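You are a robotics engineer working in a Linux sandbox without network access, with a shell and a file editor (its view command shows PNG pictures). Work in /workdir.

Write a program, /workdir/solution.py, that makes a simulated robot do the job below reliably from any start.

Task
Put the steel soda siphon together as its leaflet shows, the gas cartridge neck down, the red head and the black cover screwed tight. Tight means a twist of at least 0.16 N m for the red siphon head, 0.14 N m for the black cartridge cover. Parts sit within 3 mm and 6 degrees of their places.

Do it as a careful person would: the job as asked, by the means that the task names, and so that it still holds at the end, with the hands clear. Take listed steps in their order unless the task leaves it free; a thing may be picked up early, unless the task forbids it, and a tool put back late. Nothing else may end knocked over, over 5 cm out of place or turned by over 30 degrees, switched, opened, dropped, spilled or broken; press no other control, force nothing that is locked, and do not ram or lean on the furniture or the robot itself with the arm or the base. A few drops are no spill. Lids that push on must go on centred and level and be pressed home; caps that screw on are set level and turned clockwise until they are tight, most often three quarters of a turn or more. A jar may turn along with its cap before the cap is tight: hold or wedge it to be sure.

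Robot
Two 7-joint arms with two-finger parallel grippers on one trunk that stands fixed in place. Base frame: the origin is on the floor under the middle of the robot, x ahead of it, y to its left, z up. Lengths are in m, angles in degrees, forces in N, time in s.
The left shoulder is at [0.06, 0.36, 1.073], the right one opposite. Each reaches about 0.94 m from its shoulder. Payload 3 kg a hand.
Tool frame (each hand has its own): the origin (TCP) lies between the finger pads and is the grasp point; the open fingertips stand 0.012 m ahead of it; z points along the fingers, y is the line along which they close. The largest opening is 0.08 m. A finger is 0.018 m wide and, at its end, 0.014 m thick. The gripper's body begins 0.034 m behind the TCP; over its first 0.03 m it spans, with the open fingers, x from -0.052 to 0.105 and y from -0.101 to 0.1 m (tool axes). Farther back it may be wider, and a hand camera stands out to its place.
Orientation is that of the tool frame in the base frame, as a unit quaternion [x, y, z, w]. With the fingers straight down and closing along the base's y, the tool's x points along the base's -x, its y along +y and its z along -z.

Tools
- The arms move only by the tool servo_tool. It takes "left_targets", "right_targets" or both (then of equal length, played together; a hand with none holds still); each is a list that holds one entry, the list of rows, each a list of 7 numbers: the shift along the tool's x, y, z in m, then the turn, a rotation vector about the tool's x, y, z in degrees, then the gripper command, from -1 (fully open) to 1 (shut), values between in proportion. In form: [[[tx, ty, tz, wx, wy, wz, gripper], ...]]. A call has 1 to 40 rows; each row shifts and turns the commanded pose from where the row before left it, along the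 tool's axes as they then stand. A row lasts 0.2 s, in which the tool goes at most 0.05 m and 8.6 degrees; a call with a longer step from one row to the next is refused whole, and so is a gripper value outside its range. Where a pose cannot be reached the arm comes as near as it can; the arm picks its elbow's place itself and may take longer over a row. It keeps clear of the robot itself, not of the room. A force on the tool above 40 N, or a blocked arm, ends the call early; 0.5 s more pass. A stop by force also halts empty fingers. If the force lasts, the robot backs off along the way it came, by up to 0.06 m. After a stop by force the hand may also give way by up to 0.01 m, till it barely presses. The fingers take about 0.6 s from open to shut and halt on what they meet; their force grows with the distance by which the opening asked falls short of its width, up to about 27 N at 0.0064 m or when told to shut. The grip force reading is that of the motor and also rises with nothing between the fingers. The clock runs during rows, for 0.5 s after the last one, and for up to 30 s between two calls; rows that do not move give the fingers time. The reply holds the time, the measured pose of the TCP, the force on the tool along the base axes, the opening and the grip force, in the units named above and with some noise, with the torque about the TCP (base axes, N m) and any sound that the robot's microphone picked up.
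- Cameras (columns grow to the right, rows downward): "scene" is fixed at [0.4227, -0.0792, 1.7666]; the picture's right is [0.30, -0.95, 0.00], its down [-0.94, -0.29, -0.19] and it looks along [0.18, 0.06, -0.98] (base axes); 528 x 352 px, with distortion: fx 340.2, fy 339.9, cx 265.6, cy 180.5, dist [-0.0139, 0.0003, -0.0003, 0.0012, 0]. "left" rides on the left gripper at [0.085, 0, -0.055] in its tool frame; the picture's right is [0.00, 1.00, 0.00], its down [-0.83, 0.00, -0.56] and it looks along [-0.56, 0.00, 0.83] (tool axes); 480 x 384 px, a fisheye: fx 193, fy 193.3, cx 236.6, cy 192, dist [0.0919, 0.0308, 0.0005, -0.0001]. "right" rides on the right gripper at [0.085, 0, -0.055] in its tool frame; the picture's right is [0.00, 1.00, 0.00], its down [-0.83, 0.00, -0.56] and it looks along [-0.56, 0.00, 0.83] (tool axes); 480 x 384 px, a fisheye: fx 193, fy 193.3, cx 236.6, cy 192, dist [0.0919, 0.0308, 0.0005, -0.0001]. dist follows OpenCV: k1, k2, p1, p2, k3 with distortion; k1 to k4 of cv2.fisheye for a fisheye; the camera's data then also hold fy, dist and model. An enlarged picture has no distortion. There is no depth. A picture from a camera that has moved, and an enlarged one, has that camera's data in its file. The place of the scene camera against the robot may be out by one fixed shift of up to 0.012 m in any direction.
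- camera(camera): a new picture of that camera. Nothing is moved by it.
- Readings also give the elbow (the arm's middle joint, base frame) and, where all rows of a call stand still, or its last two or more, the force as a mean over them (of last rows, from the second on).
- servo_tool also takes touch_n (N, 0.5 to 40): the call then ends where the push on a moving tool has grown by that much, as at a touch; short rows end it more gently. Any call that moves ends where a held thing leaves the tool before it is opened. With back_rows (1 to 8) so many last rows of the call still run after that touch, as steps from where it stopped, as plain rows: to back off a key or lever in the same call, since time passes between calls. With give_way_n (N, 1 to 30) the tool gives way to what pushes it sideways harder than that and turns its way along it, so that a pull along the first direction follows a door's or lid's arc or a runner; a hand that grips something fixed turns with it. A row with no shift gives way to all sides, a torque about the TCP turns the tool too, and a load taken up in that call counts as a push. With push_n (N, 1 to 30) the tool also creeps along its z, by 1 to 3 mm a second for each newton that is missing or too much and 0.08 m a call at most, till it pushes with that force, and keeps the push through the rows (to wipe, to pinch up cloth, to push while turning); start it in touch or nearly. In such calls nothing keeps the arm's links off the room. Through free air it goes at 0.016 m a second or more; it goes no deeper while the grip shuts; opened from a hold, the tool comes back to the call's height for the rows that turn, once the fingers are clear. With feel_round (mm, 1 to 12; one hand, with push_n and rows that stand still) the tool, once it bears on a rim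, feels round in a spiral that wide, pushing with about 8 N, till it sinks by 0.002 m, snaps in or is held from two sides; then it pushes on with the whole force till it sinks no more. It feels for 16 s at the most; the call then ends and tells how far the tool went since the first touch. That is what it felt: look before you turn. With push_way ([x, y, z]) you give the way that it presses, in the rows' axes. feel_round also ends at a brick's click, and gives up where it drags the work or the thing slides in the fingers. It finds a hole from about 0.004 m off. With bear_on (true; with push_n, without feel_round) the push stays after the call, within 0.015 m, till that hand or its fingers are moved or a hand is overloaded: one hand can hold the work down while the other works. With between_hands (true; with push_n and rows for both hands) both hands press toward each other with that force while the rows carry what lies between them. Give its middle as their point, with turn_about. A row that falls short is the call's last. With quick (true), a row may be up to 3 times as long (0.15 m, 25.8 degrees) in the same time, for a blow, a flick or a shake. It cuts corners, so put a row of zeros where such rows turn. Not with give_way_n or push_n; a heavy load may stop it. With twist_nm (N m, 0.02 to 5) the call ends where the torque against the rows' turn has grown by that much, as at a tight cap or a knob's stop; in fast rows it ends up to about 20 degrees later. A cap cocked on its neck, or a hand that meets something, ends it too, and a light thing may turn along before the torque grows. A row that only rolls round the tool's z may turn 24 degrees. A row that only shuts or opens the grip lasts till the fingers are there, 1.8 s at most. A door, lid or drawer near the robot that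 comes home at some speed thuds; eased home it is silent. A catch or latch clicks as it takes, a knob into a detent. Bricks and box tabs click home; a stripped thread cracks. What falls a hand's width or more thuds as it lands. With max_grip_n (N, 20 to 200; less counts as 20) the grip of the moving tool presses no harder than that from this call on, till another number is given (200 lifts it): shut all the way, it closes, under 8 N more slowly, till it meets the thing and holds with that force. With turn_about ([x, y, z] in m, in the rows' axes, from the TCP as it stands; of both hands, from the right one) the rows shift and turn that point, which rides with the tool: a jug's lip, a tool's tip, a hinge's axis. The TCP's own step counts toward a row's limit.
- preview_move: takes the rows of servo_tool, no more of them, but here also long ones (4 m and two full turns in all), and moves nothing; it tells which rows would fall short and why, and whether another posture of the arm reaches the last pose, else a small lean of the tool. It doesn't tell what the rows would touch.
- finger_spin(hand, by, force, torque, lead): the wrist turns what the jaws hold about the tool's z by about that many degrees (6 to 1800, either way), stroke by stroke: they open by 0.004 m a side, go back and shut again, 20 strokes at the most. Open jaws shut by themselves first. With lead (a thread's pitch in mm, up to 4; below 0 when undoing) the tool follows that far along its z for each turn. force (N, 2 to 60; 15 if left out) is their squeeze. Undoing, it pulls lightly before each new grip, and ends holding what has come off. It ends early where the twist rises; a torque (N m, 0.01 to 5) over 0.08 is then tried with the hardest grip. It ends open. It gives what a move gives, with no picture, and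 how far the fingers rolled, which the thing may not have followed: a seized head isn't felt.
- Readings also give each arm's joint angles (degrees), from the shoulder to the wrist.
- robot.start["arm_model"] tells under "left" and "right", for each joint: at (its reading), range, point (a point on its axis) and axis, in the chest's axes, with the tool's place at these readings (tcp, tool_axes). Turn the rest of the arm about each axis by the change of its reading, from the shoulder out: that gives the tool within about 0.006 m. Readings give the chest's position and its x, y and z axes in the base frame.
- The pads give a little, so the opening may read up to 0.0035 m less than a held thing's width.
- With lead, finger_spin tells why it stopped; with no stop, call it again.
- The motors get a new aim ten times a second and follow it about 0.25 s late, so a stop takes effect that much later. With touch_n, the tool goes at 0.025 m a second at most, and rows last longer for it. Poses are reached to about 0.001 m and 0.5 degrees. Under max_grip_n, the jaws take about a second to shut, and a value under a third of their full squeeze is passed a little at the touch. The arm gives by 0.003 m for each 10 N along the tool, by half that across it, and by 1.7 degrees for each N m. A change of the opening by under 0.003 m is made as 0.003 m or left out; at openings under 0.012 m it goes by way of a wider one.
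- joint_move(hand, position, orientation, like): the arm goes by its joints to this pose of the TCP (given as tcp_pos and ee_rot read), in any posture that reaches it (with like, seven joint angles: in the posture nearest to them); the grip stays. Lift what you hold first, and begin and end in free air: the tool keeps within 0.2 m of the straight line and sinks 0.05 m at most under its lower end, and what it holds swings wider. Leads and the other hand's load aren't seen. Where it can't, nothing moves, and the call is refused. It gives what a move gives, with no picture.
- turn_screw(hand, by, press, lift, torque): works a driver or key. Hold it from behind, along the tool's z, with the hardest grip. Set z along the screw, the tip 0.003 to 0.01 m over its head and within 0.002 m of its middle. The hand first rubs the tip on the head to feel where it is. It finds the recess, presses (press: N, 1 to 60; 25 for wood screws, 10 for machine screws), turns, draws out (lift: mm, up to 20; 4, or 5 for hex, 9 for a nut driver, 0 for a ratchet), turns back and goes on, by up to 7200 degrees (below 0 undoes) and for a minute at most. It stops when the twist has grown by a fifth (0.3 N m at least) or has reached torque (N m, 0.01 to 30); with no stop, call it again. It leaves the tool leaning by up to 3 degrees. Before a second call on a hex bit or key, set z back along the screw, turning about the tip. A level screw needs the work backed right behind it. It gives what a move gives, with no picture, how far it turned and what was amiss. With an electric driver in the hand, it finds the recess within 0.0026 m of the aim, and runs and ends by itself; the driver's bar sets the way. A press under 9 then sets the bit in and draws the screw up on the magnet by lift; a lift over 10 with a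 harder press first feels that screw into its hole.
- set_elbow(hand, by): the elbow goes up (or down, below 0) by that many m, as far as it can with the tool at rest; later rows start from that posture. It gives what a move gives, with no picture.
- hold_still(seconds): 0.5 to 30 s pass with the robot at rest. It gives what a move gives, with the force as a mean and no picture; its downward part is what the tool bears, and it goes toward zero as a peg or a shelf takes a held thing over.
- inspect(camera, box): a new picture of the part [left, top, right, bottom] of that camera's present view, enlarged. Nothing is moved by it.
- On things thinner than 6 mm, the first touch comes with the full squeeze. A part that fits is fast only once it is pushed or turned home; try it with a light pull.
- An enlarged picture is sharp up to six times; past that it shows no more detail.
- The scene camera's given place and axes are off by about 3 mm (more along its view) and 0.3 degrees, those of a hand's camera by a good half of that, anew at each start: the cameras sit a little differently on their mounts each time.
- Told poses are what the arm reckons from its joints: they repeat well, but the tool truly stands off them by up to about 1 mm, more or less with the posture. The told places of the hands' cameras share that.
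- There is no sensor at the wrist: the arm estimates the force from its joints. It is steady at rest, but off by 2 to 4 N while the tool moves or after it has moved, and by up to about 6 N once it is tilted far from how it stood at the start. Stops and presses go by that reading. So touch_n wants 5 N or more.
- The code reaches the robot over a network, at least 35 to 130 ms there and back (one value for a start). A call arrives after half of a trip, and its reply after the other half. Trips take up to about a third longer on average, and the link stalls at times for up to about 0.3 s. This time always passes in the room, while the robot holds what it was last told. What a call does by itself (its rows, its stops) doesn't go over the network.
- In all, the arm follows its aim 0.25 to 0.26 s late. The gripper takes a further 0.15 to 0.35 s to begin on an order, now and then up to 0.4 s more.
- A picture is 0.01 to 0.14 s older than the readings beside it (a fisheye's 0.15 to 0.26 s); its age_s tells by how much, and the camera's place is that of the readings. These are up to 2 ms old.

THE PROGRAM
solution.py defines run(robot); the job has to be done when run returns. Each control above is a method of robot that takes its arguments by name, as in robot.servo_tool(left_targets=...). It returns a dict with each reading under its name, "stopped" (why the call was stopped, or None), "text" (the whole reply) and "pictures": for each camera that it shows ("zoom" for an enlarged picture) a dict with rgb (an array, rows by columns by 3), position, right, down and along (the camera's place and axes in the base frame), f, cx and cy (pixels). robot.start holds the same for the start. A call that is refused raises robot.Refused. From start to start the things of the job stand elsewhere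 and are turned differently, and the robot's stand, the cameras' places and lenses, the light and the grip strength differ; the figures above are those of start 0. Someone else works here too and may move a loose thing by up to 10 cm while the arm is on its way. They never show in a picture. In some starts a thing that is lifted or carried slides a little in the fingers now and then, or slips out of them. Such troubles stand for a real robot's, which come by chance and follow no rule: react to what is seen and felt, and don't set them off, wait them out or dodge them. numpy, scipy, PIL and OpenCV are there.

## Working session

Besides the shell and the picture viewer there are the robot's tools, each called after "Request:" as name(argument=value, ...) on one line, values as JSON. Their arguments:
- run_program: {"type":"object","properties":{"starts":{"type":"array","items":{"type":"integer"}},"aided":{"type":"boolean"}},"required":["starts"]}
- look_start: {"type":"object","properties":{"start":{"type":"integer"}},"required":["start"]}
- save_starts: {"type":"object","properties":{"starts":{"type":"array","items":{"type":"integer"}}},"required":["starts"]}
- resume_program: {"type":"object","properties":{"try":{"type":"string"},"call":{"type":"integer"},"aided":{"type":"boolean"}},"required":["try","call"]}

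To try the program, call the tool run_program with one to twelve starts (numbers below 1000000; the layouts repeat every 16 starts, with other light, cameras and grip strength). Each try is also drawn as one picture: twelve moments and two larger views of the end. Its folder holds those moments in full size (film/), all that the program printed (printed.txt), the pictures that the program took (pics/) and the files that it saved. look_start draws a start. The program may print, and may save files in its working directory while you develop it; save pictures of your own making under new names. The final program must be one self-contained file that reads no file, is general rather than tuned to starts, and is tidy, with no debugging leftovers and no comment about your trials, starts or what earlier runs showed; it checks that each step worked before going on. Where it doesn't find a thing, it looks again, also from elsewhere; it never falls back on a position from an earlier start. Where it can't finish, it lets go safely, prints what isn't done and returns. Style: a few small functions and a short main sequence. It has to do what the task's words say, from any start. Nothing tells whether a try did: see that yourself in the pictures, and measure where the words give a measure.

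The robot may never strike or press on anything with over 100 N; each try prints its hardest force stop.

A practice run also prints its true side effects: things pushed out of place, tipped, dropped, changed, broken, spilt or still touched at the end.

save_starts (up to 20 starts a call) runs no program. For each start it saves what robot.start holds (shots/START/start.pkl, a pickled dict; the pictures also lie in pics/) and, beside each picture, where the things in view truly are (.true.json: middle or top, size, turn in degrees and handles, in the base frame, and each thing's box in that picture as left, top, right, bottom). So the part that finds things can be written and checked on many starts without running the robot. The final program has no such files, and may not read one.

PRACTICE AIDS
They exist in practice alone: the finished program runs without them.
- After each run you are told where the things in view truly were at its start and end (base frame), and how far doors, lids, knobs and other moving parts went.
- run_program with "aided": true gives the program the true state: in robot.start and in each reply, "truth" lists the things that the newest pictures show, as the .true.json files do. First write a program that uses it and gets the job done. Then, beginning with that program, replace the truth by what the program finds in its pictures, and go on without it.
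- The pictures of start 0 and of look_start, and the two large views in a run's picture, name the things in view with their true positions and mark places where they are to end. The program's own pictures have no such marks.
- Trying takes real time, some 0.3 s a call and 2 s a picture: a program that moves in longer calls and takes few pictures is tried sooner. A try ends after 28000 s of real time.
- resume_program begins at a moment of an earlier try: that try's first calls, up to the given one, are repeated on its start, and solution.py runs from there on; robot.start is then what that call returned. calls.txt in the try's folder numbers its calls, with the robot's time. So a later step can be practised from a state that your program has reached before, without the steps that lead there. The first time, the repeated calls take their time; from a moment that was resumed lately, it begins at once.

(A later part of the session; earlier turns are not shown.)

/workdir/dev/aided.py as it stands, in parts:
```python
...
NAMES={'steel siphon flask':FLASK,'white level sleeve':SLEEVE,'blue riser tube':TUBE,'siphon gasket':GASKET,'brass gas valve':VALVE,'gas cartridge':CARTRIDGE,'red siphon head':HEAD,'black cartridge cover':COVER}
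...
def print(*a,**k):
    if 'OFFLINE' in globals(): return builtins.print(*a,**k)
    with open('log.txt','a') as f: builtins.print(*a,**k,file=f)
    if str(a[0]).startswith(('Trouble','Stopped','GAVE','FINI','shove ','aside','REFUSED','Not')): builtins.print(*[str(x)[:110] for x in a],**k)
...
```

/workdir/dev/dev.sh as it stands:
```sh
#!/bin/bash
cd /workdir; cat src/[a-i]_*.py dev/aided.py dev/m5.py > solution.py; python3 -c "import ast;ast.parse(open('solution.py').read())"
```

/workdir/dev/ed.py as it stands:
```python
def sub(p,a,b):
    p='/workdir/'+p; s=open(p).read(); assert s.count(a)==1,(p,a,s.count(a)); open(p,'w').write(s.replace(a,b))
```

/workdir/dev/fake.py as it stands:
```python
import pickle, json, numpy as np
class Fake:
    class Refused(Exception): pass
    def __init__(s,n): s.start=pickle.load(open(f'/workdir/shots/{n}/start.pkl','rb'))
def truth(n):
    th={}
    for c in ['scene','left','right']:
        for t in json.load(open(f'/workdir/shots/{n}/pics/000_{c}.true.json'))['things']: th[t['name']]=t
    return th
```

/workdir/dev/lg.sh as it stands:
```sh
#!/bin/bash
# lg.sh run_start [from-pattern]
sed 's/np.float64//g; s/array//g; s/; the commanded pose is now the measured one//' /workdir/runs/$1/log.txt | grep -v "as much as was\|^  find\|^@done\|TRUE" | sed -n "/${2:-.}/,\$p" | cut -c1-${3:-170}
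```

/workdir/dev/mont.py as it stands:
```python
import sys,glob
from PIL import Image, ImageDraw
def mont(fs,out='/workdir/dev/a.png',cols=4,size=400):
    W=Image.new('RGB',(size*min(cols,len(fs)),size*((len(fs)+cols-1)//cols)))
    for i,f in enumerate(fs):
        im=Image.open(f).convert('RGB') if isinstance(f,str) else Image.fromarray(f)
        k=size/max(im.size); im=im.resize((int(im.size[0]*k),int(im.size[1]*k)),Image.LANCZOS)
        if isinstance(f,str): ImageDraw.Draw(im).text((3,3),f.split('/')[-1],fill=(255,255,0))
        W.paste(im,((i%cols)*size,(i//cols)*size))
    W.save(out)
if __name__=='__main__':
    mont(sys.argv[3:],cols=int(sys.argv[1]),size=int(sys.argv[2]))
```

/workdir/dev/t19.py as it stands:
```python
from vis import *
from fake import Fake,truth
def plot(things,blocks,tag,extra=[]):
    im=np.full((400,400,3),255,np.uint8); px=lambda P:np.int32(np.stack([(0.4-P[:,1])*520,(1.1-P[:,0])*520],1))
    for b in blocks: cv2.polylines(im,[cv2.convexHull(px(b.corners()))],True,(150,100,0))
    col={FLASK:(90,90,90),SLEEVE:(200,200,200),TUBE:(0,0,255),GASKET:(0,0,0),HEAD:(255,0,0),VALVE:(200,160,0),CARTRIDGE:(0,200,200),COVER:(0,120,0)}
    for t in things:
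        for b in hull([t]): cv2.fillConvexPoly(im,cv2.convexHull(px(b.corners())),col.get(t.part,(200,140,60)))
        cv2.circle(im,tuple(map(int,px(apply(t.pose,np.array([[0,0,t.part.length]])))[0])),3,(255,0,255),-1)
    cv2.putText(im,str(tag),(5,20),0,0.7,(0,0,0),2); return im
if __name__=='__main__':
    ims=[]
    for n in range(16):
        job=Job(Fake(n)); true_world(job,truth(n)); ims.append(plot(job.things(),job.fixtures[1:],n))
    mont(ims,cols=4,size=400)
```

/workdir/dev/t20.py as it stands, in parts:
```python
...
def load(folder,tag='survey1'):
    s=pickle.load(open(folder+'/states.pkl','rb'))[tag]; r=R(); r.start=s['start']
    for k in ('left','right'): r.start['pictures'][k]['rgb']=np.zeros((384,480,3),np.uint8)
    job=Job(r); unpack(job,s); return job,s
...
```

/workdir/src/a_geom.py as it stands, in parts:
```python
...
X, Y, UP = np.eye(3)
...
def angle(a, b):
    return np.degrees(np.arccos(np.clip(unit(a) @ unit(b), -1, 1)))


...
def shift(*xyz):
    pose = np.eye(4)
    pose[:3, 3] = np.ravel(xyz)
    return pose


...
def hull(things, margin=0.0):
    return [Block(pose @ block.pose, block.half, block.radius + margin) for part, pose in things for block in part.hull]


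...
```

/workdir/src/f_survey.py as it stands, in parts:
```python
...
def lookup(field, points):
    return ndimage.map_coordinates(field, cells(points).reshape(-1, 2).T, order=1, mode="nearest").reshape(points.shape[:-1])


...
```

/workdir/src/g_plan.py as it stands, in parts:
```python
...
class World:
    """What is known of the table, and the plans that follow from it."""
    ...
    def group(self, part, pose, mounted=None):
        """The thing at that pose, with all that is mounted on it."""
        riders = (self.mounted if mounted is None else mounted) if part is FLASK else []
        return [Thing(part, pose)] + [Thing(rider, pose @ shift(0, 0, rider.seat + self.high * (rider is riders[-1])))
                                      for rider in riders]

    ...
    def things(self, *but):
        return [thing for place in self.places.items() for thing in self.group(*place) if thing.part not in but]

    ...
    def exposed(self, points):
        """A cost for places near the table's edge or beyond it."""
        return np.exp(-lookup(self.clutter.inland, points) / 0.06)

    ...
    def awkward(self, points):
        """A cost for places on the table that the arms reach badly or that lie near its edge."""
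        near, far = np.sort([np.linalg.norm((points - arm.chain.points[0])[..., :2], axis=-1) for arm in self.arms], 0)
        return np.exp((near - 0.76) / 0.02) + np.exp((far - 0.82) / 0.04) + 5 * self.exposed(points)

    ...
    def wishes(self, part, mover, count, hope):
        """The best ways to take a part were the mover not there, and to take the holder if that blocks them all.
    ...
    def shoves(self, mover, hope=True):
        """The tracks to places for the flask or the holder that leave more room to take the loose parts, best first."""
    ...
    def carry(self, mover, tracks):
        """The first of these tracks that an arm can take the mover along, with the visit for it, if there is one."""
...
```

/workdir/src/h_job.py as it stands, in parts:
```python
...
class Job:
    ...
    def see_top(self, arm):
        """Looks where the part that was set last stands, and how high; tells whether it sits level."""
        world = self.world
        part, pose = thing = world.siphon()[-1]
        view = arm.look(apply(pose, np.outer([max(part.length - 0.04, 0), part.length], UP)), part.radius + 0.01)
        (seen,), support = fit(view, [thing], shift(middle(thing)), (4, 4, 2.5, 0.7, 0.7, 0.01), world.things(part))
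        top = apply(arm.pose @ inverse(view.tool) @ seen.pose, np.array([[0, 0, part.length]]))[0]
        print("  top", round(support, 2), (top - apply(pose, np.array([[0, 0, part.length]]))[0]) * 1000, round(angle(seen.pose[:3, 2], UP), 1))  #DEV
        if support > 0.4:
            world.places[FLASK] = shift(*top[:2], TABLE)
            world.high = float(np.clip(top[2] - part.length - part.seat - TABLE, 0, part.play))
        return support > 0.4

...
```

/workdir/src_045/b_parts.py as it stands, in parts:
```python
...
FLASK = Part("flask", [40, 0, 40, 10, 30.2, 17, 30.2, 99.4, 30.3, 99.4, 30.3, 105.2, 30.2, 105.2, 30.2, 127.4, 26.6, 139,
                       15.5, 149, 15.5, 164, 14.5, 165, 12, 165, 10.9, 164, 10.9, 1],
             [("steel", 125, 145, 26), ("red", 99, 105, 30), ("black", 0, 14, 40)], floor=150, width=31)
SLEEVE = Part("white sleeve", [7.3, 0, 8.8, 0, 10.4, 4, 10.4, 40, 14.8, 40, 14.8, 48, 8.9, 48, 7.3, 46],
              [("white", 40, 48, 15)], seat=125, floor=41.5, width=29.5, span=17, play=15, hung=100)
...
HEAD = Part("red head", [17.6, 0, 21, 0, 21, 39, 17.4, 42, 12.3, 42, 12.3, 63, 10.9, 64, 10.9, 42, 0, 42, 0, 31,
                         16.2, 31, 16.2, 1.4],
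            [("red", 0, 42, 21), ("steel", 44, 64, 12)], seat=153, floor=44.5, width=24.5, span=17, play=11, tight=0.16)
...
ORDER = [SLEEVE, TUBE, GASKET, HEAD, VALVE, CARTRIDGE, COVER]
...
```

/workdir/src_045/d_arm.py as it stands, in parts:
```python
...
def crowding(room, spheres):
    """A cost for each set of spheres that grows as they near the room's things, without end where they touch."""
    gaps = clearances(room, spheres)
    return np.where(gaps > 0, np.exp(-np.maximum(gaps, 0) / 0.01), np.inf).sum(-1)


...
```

```bash
cd /workdir/dev; cat > t38.py <<'E'
from t20 import *
import vis
W=World.awkward
def mk(k,s):
    def awkward(self,points):
        near, far = np.sort([np.linalg.norm((points - arm.chain.points[0])[..., :2], axis=-1) for arm in self.arms], 0)
        return np.exp((near - 0.76) / 0.02) + np.exp((far - 0.82) / 0.04) + k*np.exp(-lookup(self.clutter.inland, points) / s)
    return awkward
for a in sys.argv[1:]:
    f=sorted(glob.glob(f'/workdir/runs/*_start{a}/survey1.pkl'))[-1][:-12]; out=f'{a} L{int(a)%16}:'
    for k,sc in ((5,0.06),(20,0.07)):
        job,s=load(f); w=job.world; World.awkward=mk(k,sc)
        inl=lambda:f"{w.places[FLASK][0,3]:.2f},{w.places[FLASK][1,3]:.2f} in {float(lookup(w.clutter.inland,w.places[FLASK][:3,3][None])[0])*100:.0f}"
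        if k==5: out+=' start '+inl()
        with contextlib.redirect_stdout(io.StringIO()): p=w.carry(FLASK,w.shoves(FLASK))
        if p: w.places[FLASK]=shift(p[1][-1]*[1,1,0])@w.places[FLASK]
        out+=' | '+inl()+(f' h{p[1][0,2]*1000:.0f}' if p else '')
    print(out,flush=True)
E
head -12 vis.py; (python3 t38.py 80 81 82 83 84 85 86 87 > /tmp/a.txt 2>&1 &  python3 t38.py 72 73 74 75 76 77 78 79 > /tmp/b.txt 2>&1; wait); cat /tmp/a.txt /tmp/b.txt
```

```text
import sys,pickle,glob,time,re,os; sys.path[:0]=['/workdir/dev']
from mont import mont
for f in sorted(glob.glob('/workdir/src/[a-h]_*.py')): exec(compile(open(f).read(),f,'exec'))
_plain=fit; OFFLINE=1
exec(compile(open('/workdir/dev/aided.py').read(),'aided','exec')); fit=_plain
BY={p.name:p for p in [HOLDER,*NAMES.values()]}; BY['fingers']=Fingers()
def draw(view,things,others=(),gain=1.3):
    im=(255*np.clip(view.rgb/255*gain,0,1)**0.8).astype(np.uint8).copy()
    for th in things:
        P,_=th.part.edges(apply(inverse(th.pose),view.eye[None])[0],0.0012); P=apply(th.pose,P); P=P[~view.hidden(P,[*things,*others])]
        for u in view.project(P): cv2.circle(im,(int(u[0]*16),int(u[1]*16)),12,(0,255,0),-1,cv2.LINE_AA,4)
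    return im
80 L0: start 0.62,-0.07 in 14 | 0.64,0.01 in 16 h12 | 0.64,0.01 in 16 h12
81 L1: start 0.74,0.05 in 17 | 0.74,0.05 in 17 | 0.74,0.05 in 17
82 L2: start 0.71,0.04 in 20 | 0.57,0.00 in 6 h12 | 0.59,-0.04 in 8 h12
83 L3: start 0.68,0.10 in 20 | 0.56,0.02 in 8 h12 | 0.56,0.02 in 8 h12
84 L4: start 0.76,-0.10 in 23 | 0.70,-0.12 in 18 h12 | 0.72,-0.12 in 20 h12
85 L5: start 0.74,0.03 in 21 | 0.62,0.05 in 10 h12 | 0.64,0.05 in 12 h12
86 L6: start 0.58,0.02 in 11 | 0.56,-0.08 in 9 h12 | 0.56,-0.08 in 9 h12
87 L7: start 0.69,-0.07 in 16 | 0.65,0.01 in 12 h12 | 0.65,0.01 in 12 h12
72 L8: start 0.81,-0.15 in 18 | 0.75,-0.13 in 20 h12 | 0.75,-0.09 in 23 h12
73 L9: start 0.76,-0.04 in 23 | 0.64,0.10 in 11 h54 | 0.68,0.12 in 15 h54
74 L10: start 0.67,0.15 in 10 | 0.69,0.19 in 12 h12 | 0.69,0.19 in 12 h12
75 L11: start 0.76,-0.06 in 22 | 0.76,-0.10 in 18 h12 | 0.76,-0.10 in 18 h12
76 L12: start 0.74,0.06 in 22 | 0.74,0.06 in 22 | 0.74,0.06 in 22
77 L13: start 0.72,-0.05 in 19 | 0.60,-0.13 in 7 h12 | 0.62,-0.19 in 9 h54
78 L14: start 0.68,-0.03 in 21 | 0.68,-0.03 in 21 | 0.72,-0.01 in 25 h12
79 L15: start 0.69,0.06 in 22 | 0.69,0.06 in 22 | 0.69,0.06 in 22
```

```bash
cd /workdir/dev; cat > t39.py <<'E'
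from t20 import *
for a in sys.argv[1:]:
    f=sorted(glob.glob(f'/workdir/runs/*_start{a}/survey1.pkl'))[-1][:-12]; out=f'{a} L{int(a)%16}:'
    job,s=load(f); w=job.world
    with contextlib.redirect_stdout(io.StringIO()): p=w.carry(FLASK,w.shoves(FLASK))
    for step in [0*UP]+([p[1][-1]*[1,1,0]] if p else []):
        pose=shift(step)@w.places[FLASK]; out+=f'\n   {pose[:2,3]} awk {float(w.awkward(pose[:3,3])):.1f}: '
        for part in ORDER:
            out+=part.name[-4:]+' '+','.join(f"{min((c+crowding(hull(w.group(FLASK,pose,m),0.006),sp).max(1)).min(),12):.1f}" for m,c,sp in w.wishes(part,FLASK,150 if part is SLEEVE else 40,True))+' '
    print(out,flush=True)
    cv2.imwrite(f'/tmp/plan{int(a)%16}.png',plot(w.things(),[],f'L{int(a)%16}')[...,::-1])
E
(python3 t39.py 82 83 85 87 > /tmp/a.txt 2>&1 &  python3 t39.py 86 77 73 74 > /tmp/b.txt 2>&1; wait); cat /tmp/a.txt /tmp/b.txt; cat mont.py; python3 - <<'E'
import cv2,numpy as np
ims=[cv2.imread(f'/tmp/plan{k}.png') for k in (2,3,5,7,6,13,9,10)]; print(ims[0].shape)
im=np.vstack([np.hstack(ims[:4]),np.hstack(ims[4:])]); s=1500/im.shape[1]; cv2.imwrite('/workdir/dev/a.png',cv2.resize(im,None,fx=s,fy=s,interpolation=cv2.INTER_AREA))
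E
```

```text
82 L2:
   [0.71 0.04] awk 0.7: eeve 1.0 tube 0.7 sket 12.0 head 0.7 alve 0.4 idge 12.0 over 3.1 
   [0.57 0.  ] awk 2.0: eeve 1.0 tube 0.7 sket 4.8 head 0.8 alve 0.4 idge 1.5 over 2.0 
83 L3:
   [0.68 0.1 ] awk 0.5: eeve 1.0 tube 0.7 sket 2.0 head 1.5 alve 12.0 idge 0.8 over 2.7 
   [0.56 0.02] awk 1.3: eeve 1.0 tube 0.7 sket 2.0 head 0.9 alve 2.0 idge 0.6 over 2.5 
85 L5:
   [0.74 0.03] awk 1.5: eeve 1.0 tube 0.7 sket 5.7 head 4.4,0.4 alve 0.5 idge 0.2 over 12.0 
   [0.62 0.05] awk 0.9: eeve 1.0 tube 0.7 sket 3.4 head 4.7,0.2 alve 0.5 idge 0.2 over 4.9 
87 L7:
   [ 0.69 -0.07] awk 0.6: eeve 1.0 tube 0.7 sket 2.1 head 0.5 alve 12.0 idge 0.1 over 12.0 
   [0.65 0.01] awk 0.7: eeve 1.1 tube 0.7 sket 2.1 head 0.6 alve 3.7 idge 0.1 over 2.3 
86 L6:
   [0.58 0.02] awk 0.8: eeve 1.0 tube 0.7 sket 3.6 head 12.0 alve 0.9 idge 12.0 over 2.8 
   [ 0.56 -0.08] awk 1.2: eeve 1.0 tube 0.7 sket 2.9 head 0.7 alve 0.9 idge 0.2 over 2.8 
77 L13:
   [ 0.72 -0.05] awk 0.7: eeve 1.0 tube 0.7 sket 2.4 head 12.0,0.5 alve 12.0 idge 0.1 over 3.7 
   [ 0.6  -0.13] awk 1.6: eeve 1.0 tube 0.7 sket 2.2 head 5.0,0.1 alve 0.9 idge 0.2 over 3.3 
Traceback (most recent call last):
  File "/workdir/dev/t39.py", line 9, in <module>
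    out+=part.name[-4:]+' '+','.join(f"{min((c+crowding(hull(w.group(FLASK,pose,m),0.006),sp).max(1)).min(),12):.1f}" for m,c,sp in w.wishes(part,FLASK,150 if part is SLEEVE else 40,True))+' '
                            ~~~~~~~~^^^^^^^^^^^^^^^^^^^^^^^^^^^^^^^^^^^^^^^^^^^^^^^^^^^^^^^^^^^^^^^^^^^^^^^^^^^^^^^^^^^^^^^^^^^^^^^^^^^^^^^^^^^^^^^^^^^^^^^^^^^^^^^^^^^^^^^^^^^^^^^^^^^^^^^^
  File "/workdir/dev/t39.py", line 9, in <genexpr>
    out+=part.name[-4:]+' '+','.join(f"{min((c+crowding(hull(w.group(FLASK,pose,m),0.006),sp).max(1)).min(),12):.1f}" for m,c,sp in w.wishes(part,FLASK,150 if part is SLEEVE else 40,True))+' '
                                                                                                                                    ~~~~~~~~^^^^^^^^^^^^^^^^^^^^^^^^^^^^^^^^^^^^^^^^^^^^^^^
  File "/workdir/src/g_plan.py", line 246, in wishes
    if not (picks := self.picks(Thing(wanted, self.places[wanted]), later)):
                                              ~~~~~~~~~~~^^^^^^^^
KeyError: <vis.Part object at 0x7f350dbf2780>
import sys,glob
from PIL import Image, ImageDraw
def mont(fs,out='/workdir/dev/a.png',cols=4,size=400):
    W=Image.new('RGB',(size*min(cols,len(fs)),size*((len(fs)+cols-1)//cols)))
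    for i,f in enumerate(fs):
        im=Image.open(f).convert('RGB') if isinstance(f,str) else Image.fromarray(f)
        k=size/max(im.size); im=im.resize((int(im.size[0]*k),int(im.size[1]*k)),Image.LANCZOS)
        if isinstance(f,str): ImageDraw.Draw(im).text((3,3),f.split('/')[-1],fill=(255,255,0))
        W.paste(im,((i%cols)*size,(i//cols)*size))
    W.save(out)
if __name__=='__main__':
    mont(sys.argv[3:],cols=int(sys.argv[1]),size=int(sys.argv[2]))
(400, 400, 3)[ WARN:0@0.021] global loadsave.cpp:275 findDecoder imread_('/tmp/plan10.png'): can't open/read file: check file path/integrity
Traceback (most recent call last):
  File "<stdin>", line 3, in <module>
ValueError: all the input arrays must have same number of dimensions, but the array at index 0 has 3 dimension(s) and the array at index 3 has 1 dimension(s)
```

```bash
cd /workdir/dev; grep -n "SURVEY\|Trouble" ../runs/048_start73/log.txt | cut -c1-200; python3 - <<'E'
import cv2,numpy as np
ims=[cv2.imread(f'/tmp/plan{k}.png') for k in (2,3,5,7,6,13)]
im=np.vstack([np.hstack(ims[:3]),np.hstack(ims[3:])]); cv2.imwrite('/workdir/dev/a.png',im)
E
sed -n 1,25p t19.py
```

```text
14:SURVEY errors  flask 2/0 leeve 0/0  tube 2/0 asket 3/0 valve 3/0 ridge 2/0 cover 3/0 holder 4
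16:Trouble: the red head is not to be seen
25:SURVEY errors  flask 1/0 leeve 1/0  tube 1/0 asket 2/0 valve 0/0 ridge 2/0  head 2/0 cover 2/0 holder 2
114:Trouble: stopped in row 1 (right hand): the held thing left the tool; the commanded pose is now the measured one
119:SURVEY errors  flask 1/0 valve 0/0 ridge 2/0 cover 1/0 holder 4
from vis import *
from fake import Fake,truth
def plot(things,blocks,tag,extra=[]):
    im=np.full((400,400,3),255,np.uint8); px=lambda P:np.int32(np.stack([(0.4-P[:,1])*520,(1.1-P[:,0])*520],1))
    for b in blocks: cv2.polylines(im,[cv2.convexHull(px(b.corners()))],True,(150,100,0))
    col={FLASK:(90,90,90),SLEEVE:(200,200,200),TUBE:(0,0,255),GASKET:(0,0,0),HEAD:(255,0,0),VALVE:(200,160,0),CARTRIDGE:(0,200,200),COVER:(0,120,0)}
    for t in things:
        for b in hull([t]): cv2.fillConvexPoly(im,cv2.convexHull(px(b.corners())),col.get(t.part,(200,140,60)))
        cv2.circle(im,tuple(map(int,px(apply(t.pose,np.array([[0,0,t.part.length]])))[0])),3,(255,0,255),-1)
    cv2.putText(im,str(tag),(5,20),0,0.7,(0,0,0),2); return im
if __name__=='__main__':
    ims=[]
    for n in range(16):
        job=Job(Fake(n)); true_world(job,truth(n)); ims.append(plot(job.things(),job.fixtures[1:],n))
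    mont(ims,cols=4,size=400)
```

View /workdir/dev/a.png

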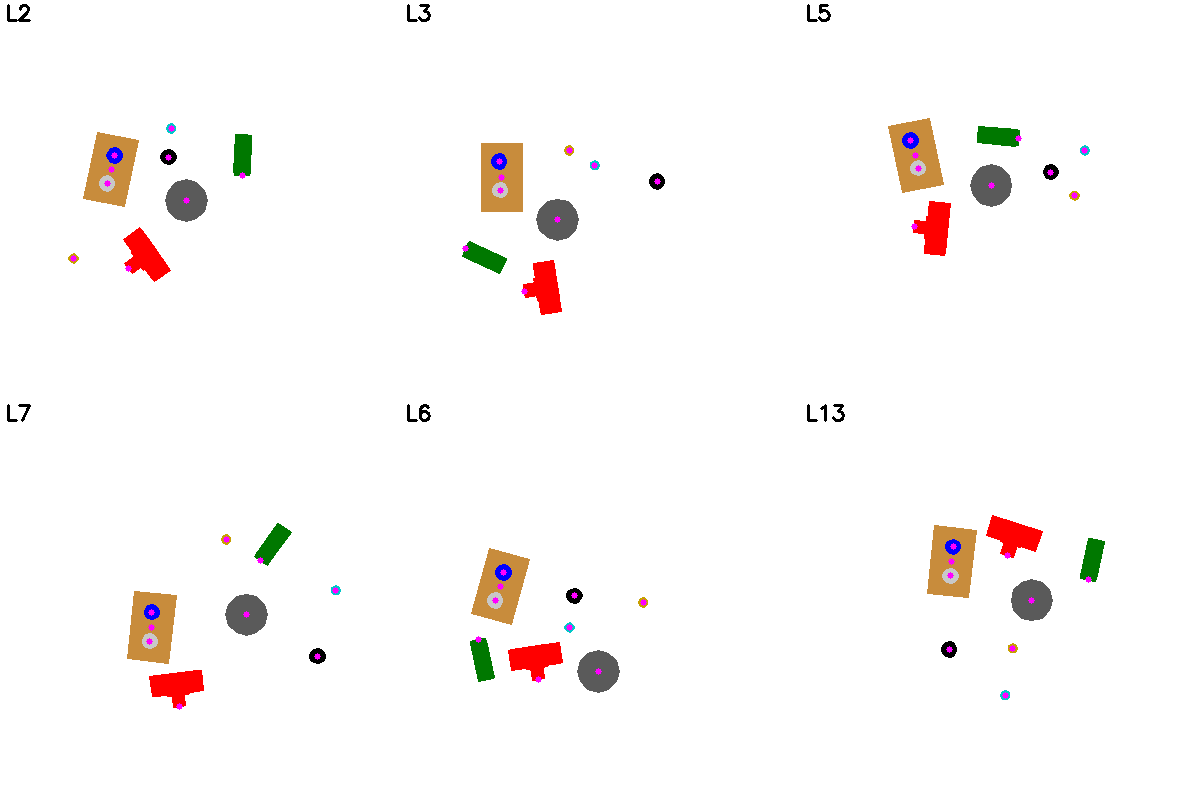

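```bash
cd /workdir; cat > /tmp/e.py <<'E'
import sys; sys.path.insert(0,'dev')
from ed import sub
sub('src/g_plan.py',"np.exp((far - 0.82) / 0.04) + 5 * self.exposed(points)","np.exp((far - 0.82) / 0.04) + 10 * self.exposed(points)")
sub('src/h_job.py',"""round(angle(seen.pose[:3, 2], UP), 1))  #DEV
        if support > 0.4:""","""round(angle(seen.pose[:3, 2], UP), 1), relyaw(self, part))  #DEV
        if support > 0.4:""")
E
python3 /tmp/e.py; cat >> dev/aided.py <<'E'
def relyaw(job,part):
    T=job.robot.T; n={p:n for n,p in NAMES.items()}
    if not part.tight or n[part] not in T: return ''
    base=T[n[FLASK if part is HEAD else HEAD]]['yaw']
    return f"REL {(T[n[part]]['yaw']-base)%360:.0f} base {base:.0f}"
E
cat > dev/rel.py <<'E'
import sys,re,glob
for a in sys.argv[1:]:
  for f in sorted(glob.glob(f'/workdir/runs/{a}*/log.txt')):
    out=f.split('/')[-2]; last=None; st=None
    for l in open(f):
        if l.startswith('@set'): last=None; st=None; tot=0; out+=('\n   '+l.split()[2] if 'head' in l or 'cover' in l else '')
        if l.startswith('  stroke'): st=l.split()
        if m:=re.search(r'REL (\d+) base (-?\d+)',l):
            rel,base=int(m[1]),int(m[2])
            if last and st:
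                d=(last[0]-rel+20)%360-20; tot+=d; out+=f" {st[1]}{'*'*(st[-1]=='True')}>{d}/{(last[1]-base+180)%360-180}"; st=None
            last=rel,base
        if l.startswith('@done') and ('head' in l or 'cover' in l): out+=f' ={tot}'
    print(out)
E
dev/dev.sh
```

```text
(no output)
```

Request:
run_program(starts=[88,89,90,91,92,93,94,95], aided=true)

```text
start 88: the program ran to its end; ended at 1017 s after 647 calls; force stops 0; side effects: none; picture: runs/053_start88/film.png
truly, at the start (base frame, m): steel siphon flask middle [0.814, -0.147, 0.822], turned -171.0 degrees; white level sleeve middle [0.728, 0.085, 0.864], turned -125.0 degrees; blue riser tube middle [0.774, 0.054, 0.824], turned -125.0 degrees; siphon gasket middle [0.56, -0.157, 0.744], turned 108.0 degrees; brass gas valve middle [0.666, -0.045, 0.756], turned -84.0 degrees; gas cartridge middle [0.582, 0.065, 0.773], turned -132.0 degrees; red siphon head middle [0.602, -0.066, 0.76], turned -91.0 degrees; black cartridge cover middle [0.638, -0.226, 0.756], turned -92.0 degrees; empanada middle [0.647, 0.225, 0.759], turned -86.0 degrees; cartridge holder middle [0.705, -0.215, 0.753], turned -90.0 degrees; tube holder middle [0.751, 0.069, 0.81], turned -125.0 degrees; empanada middle [0.73, 0.225, 0.759], turned -93.0 degrees; baking tray middle [0.725, 0.225, 0.745], turned -90.0 degrees; empanada box left front ear middle [0.596, 0.392, 0.741], turned to -0.0 degrees (shut 90.0, open 0.0)
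truly, at the end (base frame, m): steel siphon flask middle [0.765, -0.06, 0.822], turned 145.0 degrees; red siphon head middle [0.762, -0.058, 0.925], turned -27.0 degrees; black cartridge cover middle [0.765, -0.06, 0.984], turned 132.0 degrees; empanada box left front ear middle [0.596, 0.392, 0.741], turned to -0.0 degrees (shut 90.0, open 0.0); empanada box left side middle [0.596, 0.493, 0.741], turned to 0.0 degrees (shut 90.0, open 0.0)
truly, parts that move: empanada box left front ear turns from 90 (shut) to 0 (open) degrees: -0 at the start, -0 to -0 on the way, -0 at the end; empanada box inner wall turns from 90 (shut) to 0 (open) degrees: 0 at the start, 0 to 0 on the way, 0 at the end; empanada box wall top turns from 90 (shut) to 0 (open) degrees: -0 at the start, -0 to -0 on the way, -0 at the end; empanada box front wall turns from 90 (shut) to 0 (open) degrees: -0 at the start, -0 to -0 on the way, -0 at the end; empanada box left side turns from 90 (shut) to 0 (open) degrees: 0 at the start, 0 to 0 on the way, 0 at the end; empanada box right front ear turns from 90 (shut) to 0 (open) degrees: -0 at the start, -0 to -0 on the way, -0 at the end
Trouble: the black cover is out of reach
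Trouble: the black cover is out of reach
FINISHED

start 89: the program ran to its end; ended at 889 s after 539 calls; force stops 0; side effects: none; picture: runs/053_start89/film.png
truly, at the start (base frame, m): steel siphon flask middle [0.758, -0.04, 0.822], turned 73.0 degrees; white level sleeve middle [0.778, 0.074, 0.864], turned -85.0 degrees; blue riser tube middle [0.834, 0.079, 0.824], turned -85.0 degrees; siphon gasket middle [0.765, -0.241, 0.744], turned 148.0 degrees; brass gas valve middle [0.644, -0.178, 0.756], turned 51.0 degrees; gas cartridge middle [0.84, -0.196, 0.773], turned -147.0 degrees; red siphon head middle [0.662, 0.024, 0.772], turned -91.0 degrees; black cartridge cover middle [0.776, -0.136, 0.756], turned 14.0 degrees; cartridge holder middle [0.705, -0.165, 0.753], turned -90.0 degrees; empanada middle [0.647, 0.275, 0.759], turned -86.0 degrees; empanada middle [0.73, 0.275, 0.759], turned -93.0 degrees; baking tray middle [0.725, 0.275, 0.745], turned -90.0 degrees; tube holder middle [0.806, 0.076, 0.81], turned -85.0 degrees; empanada middle [0.813, 0.275, 0.759], turned -88.0 degrees; empanada box left front ear middle [0.596, 0.442, 0.741], turned to -0.0 degrees (shut 90.0, open 0.0); empanada box inner wall middle [0.725, 0.393, 0.741], turned to 0.0 degrees (shut 90.0, open 0.0)
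truly, at the end (base frame, m): steel siphon flask middle [0.594, -0.068, 0.822], turned 4.0 degrees; white level sleeve middle [0.595, -0.068, 0.889], turned -151.0 degrees; blue riser tube middle [0.595, -0.068, 0.858], turned 165.0 degrees; siphon gasket middle [0.595, -0.068, 0.92], turned 127.0 degrees; brass gas valve middle [0.594, -0.068, 0.951], turned 43.0 degrees; gas cartridge middle [0.595, -0.068, 0.98], turned -141.0 degrees; red siphon head middle [0.597, -0.068, 0.925], turned -178.0 degrees; black cartridge cover middle [0.594, -0.068, 0.984], turned 87.0 degrees; empanada box left front ear middle [0.596, 0.442, 0.741], turned to -0.0 degrees (shut 90.0, open 0.0); empanada box left side middle [0.596, 0.543, 0.741], turned to 0.0 degrees (shut 90.0, open 0.0)
truly, parts that move: empanada box left front ear turns from 90 (shut) to 0 (open) degrees: -0 at the start, -0 to -0 on the way, -0 at the end; empanada box inner wall turns from 90 (shut) to 0 (open) degrees: 0 at the start, 0 to 0 on the way, 0 at the end; empanada box wall top turns from 90 (shut) to 0 (open) degrees: -0 at the start, -0 to -0 on the way, -0 at the end; empanada box left side turns from 90 (shut) to 0 (open) degrees: 0 at the start, 0 to 0 on the way, 0 at the end; empanada box front wall turns from 90 (shut) to 0 (open) degrees: -0 at the start, -0 to -0 on the way, -0 at the end
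FINISHED

start 90: the program ran to its end; ended at 813 s after 522 calls; force stops 0; side effects: none; picture: runs/053_start90/film.png
truly, at the start (base frame, m): steel siphon flask middle [0.668, 0.15, 0.822], turned -179.0 degrees; white level sleeve middle [0.792, 0.255, 0.864], turned -115.0 degrees; blue riser tube middle [0.843, 0.231, 0.824], turned -115.0 degrees; siphon gasket middle [0.627, 0.253, 0.744], turned 12.0 degrees; brass gas valve middle [0.772, 0.053, 0.756], turned 7.0 degrees; gas cartridge middle [0.827, 0.108, 0.773], turned 13.0 degrees; red siphon head middle [0.646, -0.093, 0.76], turned -121.0 degrees; black cartridge cover middle [0.649, 0.036, 0.756], turned 103.0 degrees; empanada middle [0.697, 0.425, 0.759], turned -86.0 degrees; empanada middle [0.78, 0.425, 0.759], turned -93.0 degrees; cartridge holder middle [0.755, -0.015, 0.753], turned -90.0 degrees; baking tray middle [0.775, 0.425, 0.745], turned -90.0 degrees; tube holder middle [0.817, 0.243, 0.81], turned -115.0 degrees; empanada box left front ear middle [0.646, 0.592, 0.741], turned to -0.0 degrees (shut 90.0, open 0.0); empanada box inner wall middle [0.775, 0.543, 0.741], turned to 0.0 degrees (shut 90.0, open 0.0); empanada middle [0.863, 0.425, 0.759], turned -88.0 degrees
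truly, at the end (base frame, m): steel siphon flask middle [0.705, 0.188, 0.822], turned 147.0 degrees; white level sleeve middle [0.705, 0.187, 0.889], turned 169.0 degrees; blue riser tube middle [0.704, 0.187, 0.857], turned -138.0 degrees; siphon gasket middle [0.704, 0.187, 0.92], turned -39.0 degrees; brass gas valve middle [0.705, 0.187, 0.951], turned 4.0 degrees; gas cartridge middle [0.705, 0.187, 0.98], turned 0.0 degrees; red siphon head middle [0.707, 0.187, 0.925], turned 168.0 degrees; black cartridge cover middle [0.705, 0.188, 0.984], turned -132.0 degrees
truly, parts that move: empanada box left front ear turns from 90 (shut) to 0 (open) degrees: -0 at the start, -0 to -0 on the way, -0 at the end; empanada box inner wall turns from 90 (shut) to 0 (open) degrees: 0 at the start, 0 to 0 on the way, 0 at the end; empanada box wall top turns from 90 (shut) to 0 (open) degrees: -0 at the start, -0 to -0 on the way, -0 at the end; empanada box front wall turns from 90 (shut) to 0 (open) degrees: -0 at the start, -0 to -0 on the way, -0 at the end
FINISHED

start 91: the program ran to its end; ended at 1046 s after 620 calls; force stops 0; side effects: none; picture: runs/053_start91/film.png
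truly, at the start (base frame, m): steel siphon flask middle [0.765, -0.057, 0.822], turned -87.0 degrees; white level sleeve middle [0.747, 0.049, 0.864], turned -92.0 degrees; blue riser tube middle [0.803, 0.048, 0.824], turned -92.0 degrees; siphon gasket middle [0.886, 0.124, 0.744], turned -169.0 degrees; brass gas valve middle [0.61, -0.143, 0.756], turned 39.0 degrees; gas cartridge middle [0.564, 0.055, 0.773], turned -49.0 degrees; red siphon head middle [0.611, -0.041, 0.76], turned 131.0 degrees; black cartridge cover middle [0.652, 0.13, 0.756], turned -48.0 degrees; cartridge holder middle [0.705, -0.165, 0.753], turned -90.0 degrees; empanada middle [0.647, 0.275, 0.759], turned -86.0 degrees; tube holder middle [0.775, 0.049, 0.81], turned -92.0 degrees; empanada middle [0.73, 0.275, 0.759], turned -93.0 degrees; baking tray middle [0.725, 0.275, 0.745], turned -90.0 degrees
truly, at the end (base frame, m): steel siphon flask middle [0.777, -0.092, 0.822], turned -126.0 degrees; white level sleeve middle [0.777, -0.092, 0.889], turned -147.0 degrees; blue riser tube middle [0.778, -0.092, 0.858], turned -117.0 degrees; siphon gasket middle [0.778, -0.092, 0.92], turned 165.0 degrees; brass gas valve middle [0.777, -0.092, 0.951], turned 48.0 degrees; gas cartridge middle [0.777, -0.091, 0.98], turned -101.0 degrees; red siphon head middle [0.78, -0.093, 0.925], turned 161.0 degrees; black cartridge cover middle [0.777, -0.092, 0.984], turned 167.0 degrees; empanada box left front ear middle [0.596, 0.442, 0.741], turned to -0.0 degrees (shut 90.0, open 0.0); empanada box left side middle [0.596, 0.543, 0.741], turned to 0.0 degrees (shut 90.0, open 0.0)
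truly, parts that move: empanada box inner wall turns from 90 (shut) to 0 (open) degrees: 0 at the start, 0 to 0 on the way, 0 at the end; empanada box wall top turns from 90 (shut) to 0 (open) degrees: -0 at the start, -0 to -0 on the way, -0 at the end; empanada box left front ear turns from 90 (shut) to 0 (open) degrees: -0 at the start, -0 to -0 on the way, -0 at the end; empanada box left side turns from 90 (shut) to 0 (open) degrees: 0 at the start, 0 to 0 on the way, 0 at the end; empanada box front wall turns from 90 (shut) to 0 (open) degrees: -0 at the start, -0 to -0 on the way, -0 at the end; empanada box right front ear turns from 90 (shut) to 0 (open) degrees: -0 at the start, -0 to -0 on the way, -0 at the end
aside red head right 90 0.0245 2.61
aside black cover left 90 0.032 1.0
FINISHED

start 92: the program ran to its end; ended at 824 s after 515 calls; force stops 0; side effects: none; picture: runs/053_start92/film.png
truly, at the start (base frame, m): steel siphon flask middle [0.743, 0.061, 0.822], turned -160.0 degrees; white level sleeve middle [0.788, 0.173, 0.864], turned -83.0 degrees; blue riser tube middle [0.843, 0.179, 0.824], turned -83.0 degrees; siphon gasket middle [0.867, -0.095, 0.744], turned 17.0 degrees; brass gas valve middle [0.769, -0.033, 0.756], turned 107.0 degrees; gas cartridge middle [0.561, -0.068, 0.773], turned 39.0 degrees; red siphon head middle [0.603, 0.242, 0.76], turned 98.0 degrees; black cartridge cover middle [0.643, 0.117, 0.756], turned 102.0 degrees; empanada middle [0.647, 0.375, 0.759], turned -86.0 degrees; cartridge holder middle [0.705, -0.065, 0.753], turned -90.0 degrees; empanada middle [0.73, 0.375, 0.759], turned -93.0 degrees; baking tray middle [0.725, 0.375, 0.745], turned -90.0 degrees;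 empanada box left front ear middle [0.596, 0.542, 0.741], turned to -0.0 degrees (shut 90.0, open 0.0)
truly, at the end (base frame, m): steel siphon flask middle [0.756, 0.058, 0.822], turned 168.0 degrees; white level sleeve middle [0.756, 0.058, 0.889], turned -108.0 degrees; blue riser tube middle [0.756, 0.058, 0.857], turned -128.0 degrees; siphon gasket middle [0.757, 0.058, 0.92], turned -11.0 degrees; brass gas valve middle [0.756, 0.058, 0.951], turned 92.0 degrees; gas cartridge middle [0.757, 0.057, 0.98], turned 10.0 degrees; red siphon head middle [0.758, 0.056, 0.925], turned 121.0 degrees; black cartridge cover middle [0.756, 0.058, 0.984], turned -149.0 degrees; empanada box left front ear middle [0.596, 0.542, 0.741], turned to -0.0 degrees (shut 90.0, open 0.0); empanada middle [0.647, 0.375, 0.759], turned -86.0 degrees
truly, parts that move: empanada box left front ear turns from 90 (shut) to 0 (open) degrees: -0 at the start, -0 to -0 on the way, -0 at the end; empanada box inner wall turns from 90 (shut) to 0 (open) degrees: 0 at the start, 0 to 0 on the way, 0 at the end; empanada box wall top turns from 90 (shut) to 0 (open) degrees: -0 at the start, -0 to -0 on the way, -0 at the end
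FINISHED

start 93: the program ran to its end; ended at 1530 s after 1208 calls; force stops 0; side effects: ss cover on the floor; picture: runs/053_start93/film.png
truly, at the start (base frame, m): steel siphon flask middle [0.716, -0.044, 0.822], turned 89.0 degrees; white level sleeve middle [0.762, 0.111, 0.864], turned -95.0 degrees; blue riser tube middle [0.818, 0.106, 0.824], turned -95.0 degrees; siphon gasket middle [0.62, 0.113, 0.744], turned 41.0 degrees; brass gas valve middle [0.623, -0.009, 0.756], turned -142.0 degrees; gas cartridge middle [0.532, 0.006, 0.773], turned 73.0 degrees; red siphon head middle [0.832, -0.005, 0.76], turned -108.0 degrees; black cartridge cover middle [0.792, -0.161, 0.756], turned 168.0 degrees; cartridge holder middle [0.705, -0.165, 0.753], turned -90.0 degrees; empanada middle [0.647, 0.275, 0.759], turned -86.0 degrees; empanada middle [0.73, 0.275, 0.759], turned -93.0 degrees; tube holder middle [0.79, 0.109, 0.81], turned -95.0 degrees; baking tray middle [0.725, 0.275, 0.745], turned -90.0 degrees; empanada box left front ear middle [0.596, 0.442, 0.741], turned to -0.0 degrees (shut 90.0, open 0.0)
truly, at the end (base frame, m): steel siphon flask middle [0.586, -0.155, 0.822], turned 35.0 degrees; brass gas valve middle [0.585, -0.155, 0.951], turned -141.0 degrees; gas cartridge middle [0.586, -0.154, 0.98], turned 45.0 degrees; red siphon head middle [0.588, -0.155, 0.925], turned -178.0 degrees; black cartridge cover middle [1.124, -0.61, 0.016], turned 135.0 degrees; empanada box left front ear middle [0.596, 0.442, 0.741], turned to -0.0 degrees (shut 90.0, open 0.0); empanada box left side middle [0.596, 0.543, 0.741], turned to 0.0 degrees (shut 90.0, open 0.0)
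truly, parts that move: empanada box left front ear turns from 90 (shut) to 0 (open) degrees: -0 at the start, -0 to -0 on the way, -0 at the end; empanada box inner wall turns from 90 (shut) to 0 (open) degrees: 0 at the start, 0 to 0 on the way, 0 at the end; empanada box wall top turns from 90 (shut) to 0 (open) degrees: -0 at the start, -0 to -0 on the way, -0 at the end; empanada box left side turns from 90 (shut) to 0 (open) degrees: 0 at the start, 0 to 0 on the way, 0 at the end; empanada box front wall turns from 90 (shut) to 0 (open) degrees: -0 at the start, -0 to -0 on the way, -0 at the end; empanada box right front ear turns from 90 (shut) to 0 (open) degrees: -0 at the start, -0 to -0 on the way, -0 at the end
Trouble: stopped in row 11 (left hand): the held thing left the tool; the commanded pose is now the measured one
Trouble: stopped in row 13 (right hand): the held thing left the tool; the commanded pose is now the measured one
Trouble: stopped in row 29 (right hand): the held thing left the tool; the commanded pose is now the measured one
Trouble: the black cover is not where it was
Trouble: the siphon is not where it was
Trouble: the siphon is not where it was
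Trouble: the siphon is not where it was
Trouble: the fingers did not close on the black cover
Trouble: the siphon is not where it was
Trouble: the fingers did not close on the black cover
Trouble: the siphon is not where it was
Stopped: the siphon is not where it was
Not done: the black cover is not in its place
FINISHED

start 94: the program ran to its end; ended at 1382 s after 905 calls; force stops 0; side effects: none; picture: runs/053_start94/film.png
truly, at the start (base frame, m): steel siphon flask middle [0.682, -0.035, 0.822], turned -97.0 degrees; white level sleeve middle [0.692, 0.083, 0.864], turned -80.0 degrees; blue riser tube middle [0.748, 0.093, 0.824], turned -80.0 degrees; siphon gasket middle [0.568, -0.15, 0.744], turned -159.0 degrees; brass gas valve middle [0.725, -0.212, 0.756], turned 66.0 degrees; gas cartridge middle [0.67, 0.179, 0.773], turned 8.0 degrees; red siphon head middle [0.524, 0.1, 0.76], turned -17.0 degrees; black cartridge cover middle [0.761, -0.135, 0.756], turned -132.0 degrees; empanada middle [0.597, 0.275, 0.759], turned -86.0 degrees; empanada middle [0.68, 0.275, 0.759], turned -93.0 degrees; tube holder middle [0.72, 0.088, 0.81], turned -80.0 degrees; baking tray middle [0.675, 0.275, 0.745], turned -90.0 degrees; empanada middle [0.763, 0.275, 0.759], turned -88.0 degrees; empanada box inner wall middle [0.675, 0.393, 0.741], turned to 0.0 degrees (shut 90.0, open 0.0); empanada box left front ear middle [0.546, 0.442, 0.741], turned to -0.0 degrees (shut 90.0, open 0.0); empanada box wall top middle [0.675, 0.418, 0.741], turned to -0.0 degrees (shut 90.0, open 0.0)
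truly, at the end (base frame, m): steel siphon flask middle [0.597, 0.119, 0.822], turned 156.0 degrees; brass gas valve middle [0.597, 0.119, 0.951], turned 39.0 degrees; gas cartridge middle [0.598, 0.119, 0.98], turned -47.0 degrees; red siphon head middle [0.598, 0.122, 0.925], turned -103.0 degrees; black cartridge cover middle [0.597, 0.119, 0.984], turned 151.0 degrees; empanada box left front ear middle [0.546, 0.442, 0.741], turned to -0.0 degrees (shut 90.0, open 0.0); empanada box left side middle [0.546, 0.543, 0.741], turned to 0.0 degrees (shut 90.0, open 0.0)
truly, parts that move: empanada box inner wall turns from 90 (shut) to 0 (open) degrees: 0 at the start, 0 to 0 on the way, 0 at the end; empanada box left front ear turns from 90 (shut) to 0 (open) degrees: -0 at the start, -0 to -0 on the way, -0 at the end; empanada box wall top turns from 90 (shut) to 0 (open) degrees: -0 at the start, -0 to -0 on the way, -0 at the end; empanada box front wall turns from 90 (shut) to 0 (open) degrees: -0 at the start, -0 to -0 on the way, -0 at the end; empanada box left side turns from 90 (shut) to 0 (open) degrees: 0 at the start, 0 to 0 on the way, 0 at the end; empanada box right front ear turns from 90 (shut) to 0 (open) degrees: -0 at the start, -0 to -0 on the way, -0 at the end
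Trouble: stopped in row 1 (right hand): the held thing left the tool; the commanded pose is now the measured one
Trouble: stopped in row 5 (left hand): the held thing left the tool; the commanded pose is now the measured one
Trouble: stopped in row 5 (left hand): the held thing left the tool; the commanded pose is now the measured one
aside gas cartridge left 90 0.018 4.07
Trouble: the fingers met something on the way
Trouble: the fingers did not close on the gas cartridge
aside gas cartridge right -72 0.066 3.62
Trouble: stopped (right hand): the held thing left the tool; the commanded pose is now the measured one
FINISHED

start 95: the program ran to its end; ended at 934 s after 580 calls; force stops 0; side effects: none; picture: runs/053_start95/film.png
truly, at the start (base frame, m): steel siphon flask middle [0.691, 0.061, 0.822], turned -101.0 degrees; white level sleeve middle [0.602, 0.192, 0.864], turned -102.0 degrees; blue riser tube middle [0.657, 0.181, 0.824], turned -102.0 degrees; siphon gasket middle [0.711, -0.13, 0.744], turned -15.0 degrees; brass gas valve middle [0.739, 0.158, 0.756], turned 166.0 degrees; gas cartridge middle [0.843, 0.194, 0.773], turned -86.0 degrees; red siphon head middle [0.545, 0.024, 0.76], turned 72.0 degrees; black cartridge cover middle [0.812, -0.08, 0.756], turned -152.0 degrees; tube holder middle [0.629, 0.186, 0.81], turned -102.0 degrees; empanada middle [0.597, 0.375, 0.759], turned -86.0 degrees; empanada middle [0.68, 0.375, 0.759], turned -93.0 degrees; baking tray middle [0.675, 0.375, 0.745], turned -90.0 degrees; cartridge holder middle [0.655, -0.065, 0.753], turned -90.0 degrees; empanada middle [0.763, 0.375, 0.759], turned -88.0 degrees; empanada box inner wall middle [0.675, 0.493, 0.741], turned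 to 0.0 degrees (shut 90.0, open 0.0); empanada box left front ear middle [0.546, 0.542, 0.741], turned to -0.0 degrees (shut 90.0, open 0.0)
truly, at the end (base frame, m): steel siphon flask middle [0.713, 0.066, 0.822], turned -160.0 degrees; white level sleeve middle [0.714, 0.065, 0.889], turned -158.0 degrees; blue riser tube middle [0.714, 0.065, 0.858], turned -148.0 degrees; siphon gasket middle [0.714, 0.065, 0.92], turned -61.0 degrees; gas cartridge middle [0.713, 0.064, 0.98], turned -115.0 degrees; red siphon head middle [0.714, 0.063, 0.925], turned 117.0 degrees; black cartridge cover middle [0.713, 0.066, 0.984], turned 108.0 degrees; empanada middle [0.597, 0.375, 0.759], turned -86.0 degrees; empanada box left front ear middle [0.546, 0.542, 0.741], turned to -0.0 degrees (shut 90.0, open 0.0)
truly, parts that move: empanada box inner wall turns from 90 (shut) to 0 (open) degrees: 0 at the start, 0 to 0 on the way, 0 at the end; empanada box left front ear turns from 90 (shut) to 0 (open) degrees: -0 at the start, -0 to -0 on the way, -0 at the end; empanada box wall top turns from 90 (shut) to 0 (open) degrees: -0 at the start, -0 to -0 on the way, -0 at the end
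Trouble: stopped in row 12 (left hand): the held thing left the tool; the commanded pose is now the measured one
FINISHED
```

```bash
cd /workdir; python3 dev/rel.py 053; dev/lg.sh 053_start93 "fetch black" 150 | head -50
```

```text
053_start88
   head 255>266/1 239>251/1 238>251/1 238>251/1 61*>62/0 44*>0/35 6*>0/1 =1081
   cover 257>269/1 240>251/1 241>252/0 240>252/0 43*>46/-1 19*>9/2 1*>0/1 =1079
053_start89
   head 245>258/2 244>257/2 235>247/3 235>243/8 79*>75/7 32*>0/15 20*>0/7 =1080
   cover 248>261/2 256>269/1 238>250/1 238>250/2 63*>49/1 12*>-1/13 24*>1/7 =1079
053_start90
   head 246>258/1 217*>231/-2 245>260/1 236>251/1 76*>79/1 7*>2/1 13*>0/1 =1081
   cover 250>262/0 241>252/1 250>262/0 257>268/1 46*>36/10 14*>0/4 27*>-2/13 =1078
053_start91
   head 238>253/0 237>252/2 238>253/0 238>252/1 56*>60/1 17*>10/8 35*>0/25 =1080
   cover 257>269/1 241>252/0 241>251/1 241>251/1 47*>51/-1 5*>6/-6 13*>-1/6 =1079
053_start92
   head 254>271/1 246>263/1 237>256/1 238>253/1 29*>32/-1 9*>5/-2 18*>0/17 =1080
   cover 256>281/1 249>261/0 36*>37/0 257>269/0 228*>231/-1 18*>2/10 21*>-1/4 =1080
053_start93
   head 267>269/2 276>274/5 266>269/1 265*>265/4 10*>3/7 43*>1/36 =1081
053_start94
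   head 253>266/4 236>250/2 237>249/2 237>250/2 81*>64/12 15*>1/14 62*>0/58 =1080
   cover 266>268/0 275>279/1 265>268/0 260*>261/9 13*>4/2 20*>0/2 =1080
053_start95
   head 252>268/4 236>252/3 232*>243/4 167*>179/0 125*>131/2 15*>6/2 =1079
   cover 238>251/1 33*>35/-1 247>259/2 238>250/0 239>251/1 18*>22/-4 52*>12/40 5*>-1/6 =1079
fetch black cover right lean -90 4.68
  close 0.12 [-0.44  2.27  0.  ]
Trouble: the black cover is not where it was
SURVEY errors  flask 2/0 holder 4
@survey5 call 726
  top 0.24 [-7.33  4.4   0.96] 0.3 REL 313 base -178
  siphon 0.26 [0.43 0.06 0.8 ]
Trouble: the siphon is not where it was
SURVEY errors  flask 2/0 holder 1
@survey6 call 801
  top 0.16 [-1.52 -5.59 -1.8 ] 0.2 REL 313 base -178
  siphon 0.3 [1.48 1.76 0.69]
Trouble: the siphon is not where it was
SURVEY errors  flask 2/0 holder 1
@survey7 call 878
  top 0.16 [-3.06  2.92 -0.31] 0.3 REL 313 base -178
  siphon 0.29 [1.32 1.37 0.74]
Trouble: the siphon is not where it was
SURVEY errors  flask 3/0 holder 1
@survey8 call 950
  top 0.2 [ 4.62 -1.69 -1.7 ] 0.2 REL 313 base -178
  siphon 0.31 [1.85 2.65 0.76]
  gap 0.0168 31.1
Trouble: the fingers did not close on the black cover
SURVEY errors  flask 2/0 holder 4
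@survey9 call 1041
  top 0.22 [-0.49  6.96  1.29] 0.6 REL 313 base -178
  siphon 0.29 [ 0.82 -0.37  0.73]
Trouble: the siphon is not where it was
SURVEY errors  flask 3/0 holder 1
@survey10 call 1106
  top 0.14 [ 1.31 -6.23  0.7 ] 0.3 REL 313 base -178
  siphon 0.32 [1.38 2.58 0.46]
  gap 0.0166 31.1
Trouble: the fingers did not close on the black cover
SURVEY errors  flask 2/0 holder 4
@survey11 call 1194
  top 0.13 [ 3.28 -2.41  0.75] 0.4 REL 313 base -178
  siphon 0.28 [ 0.36 -0.15 -0.14]
Trouble: the siphon is not where it was
Stopped: the siphon is not where it was
Not done: the black cover is not in its place
FINISHED
```

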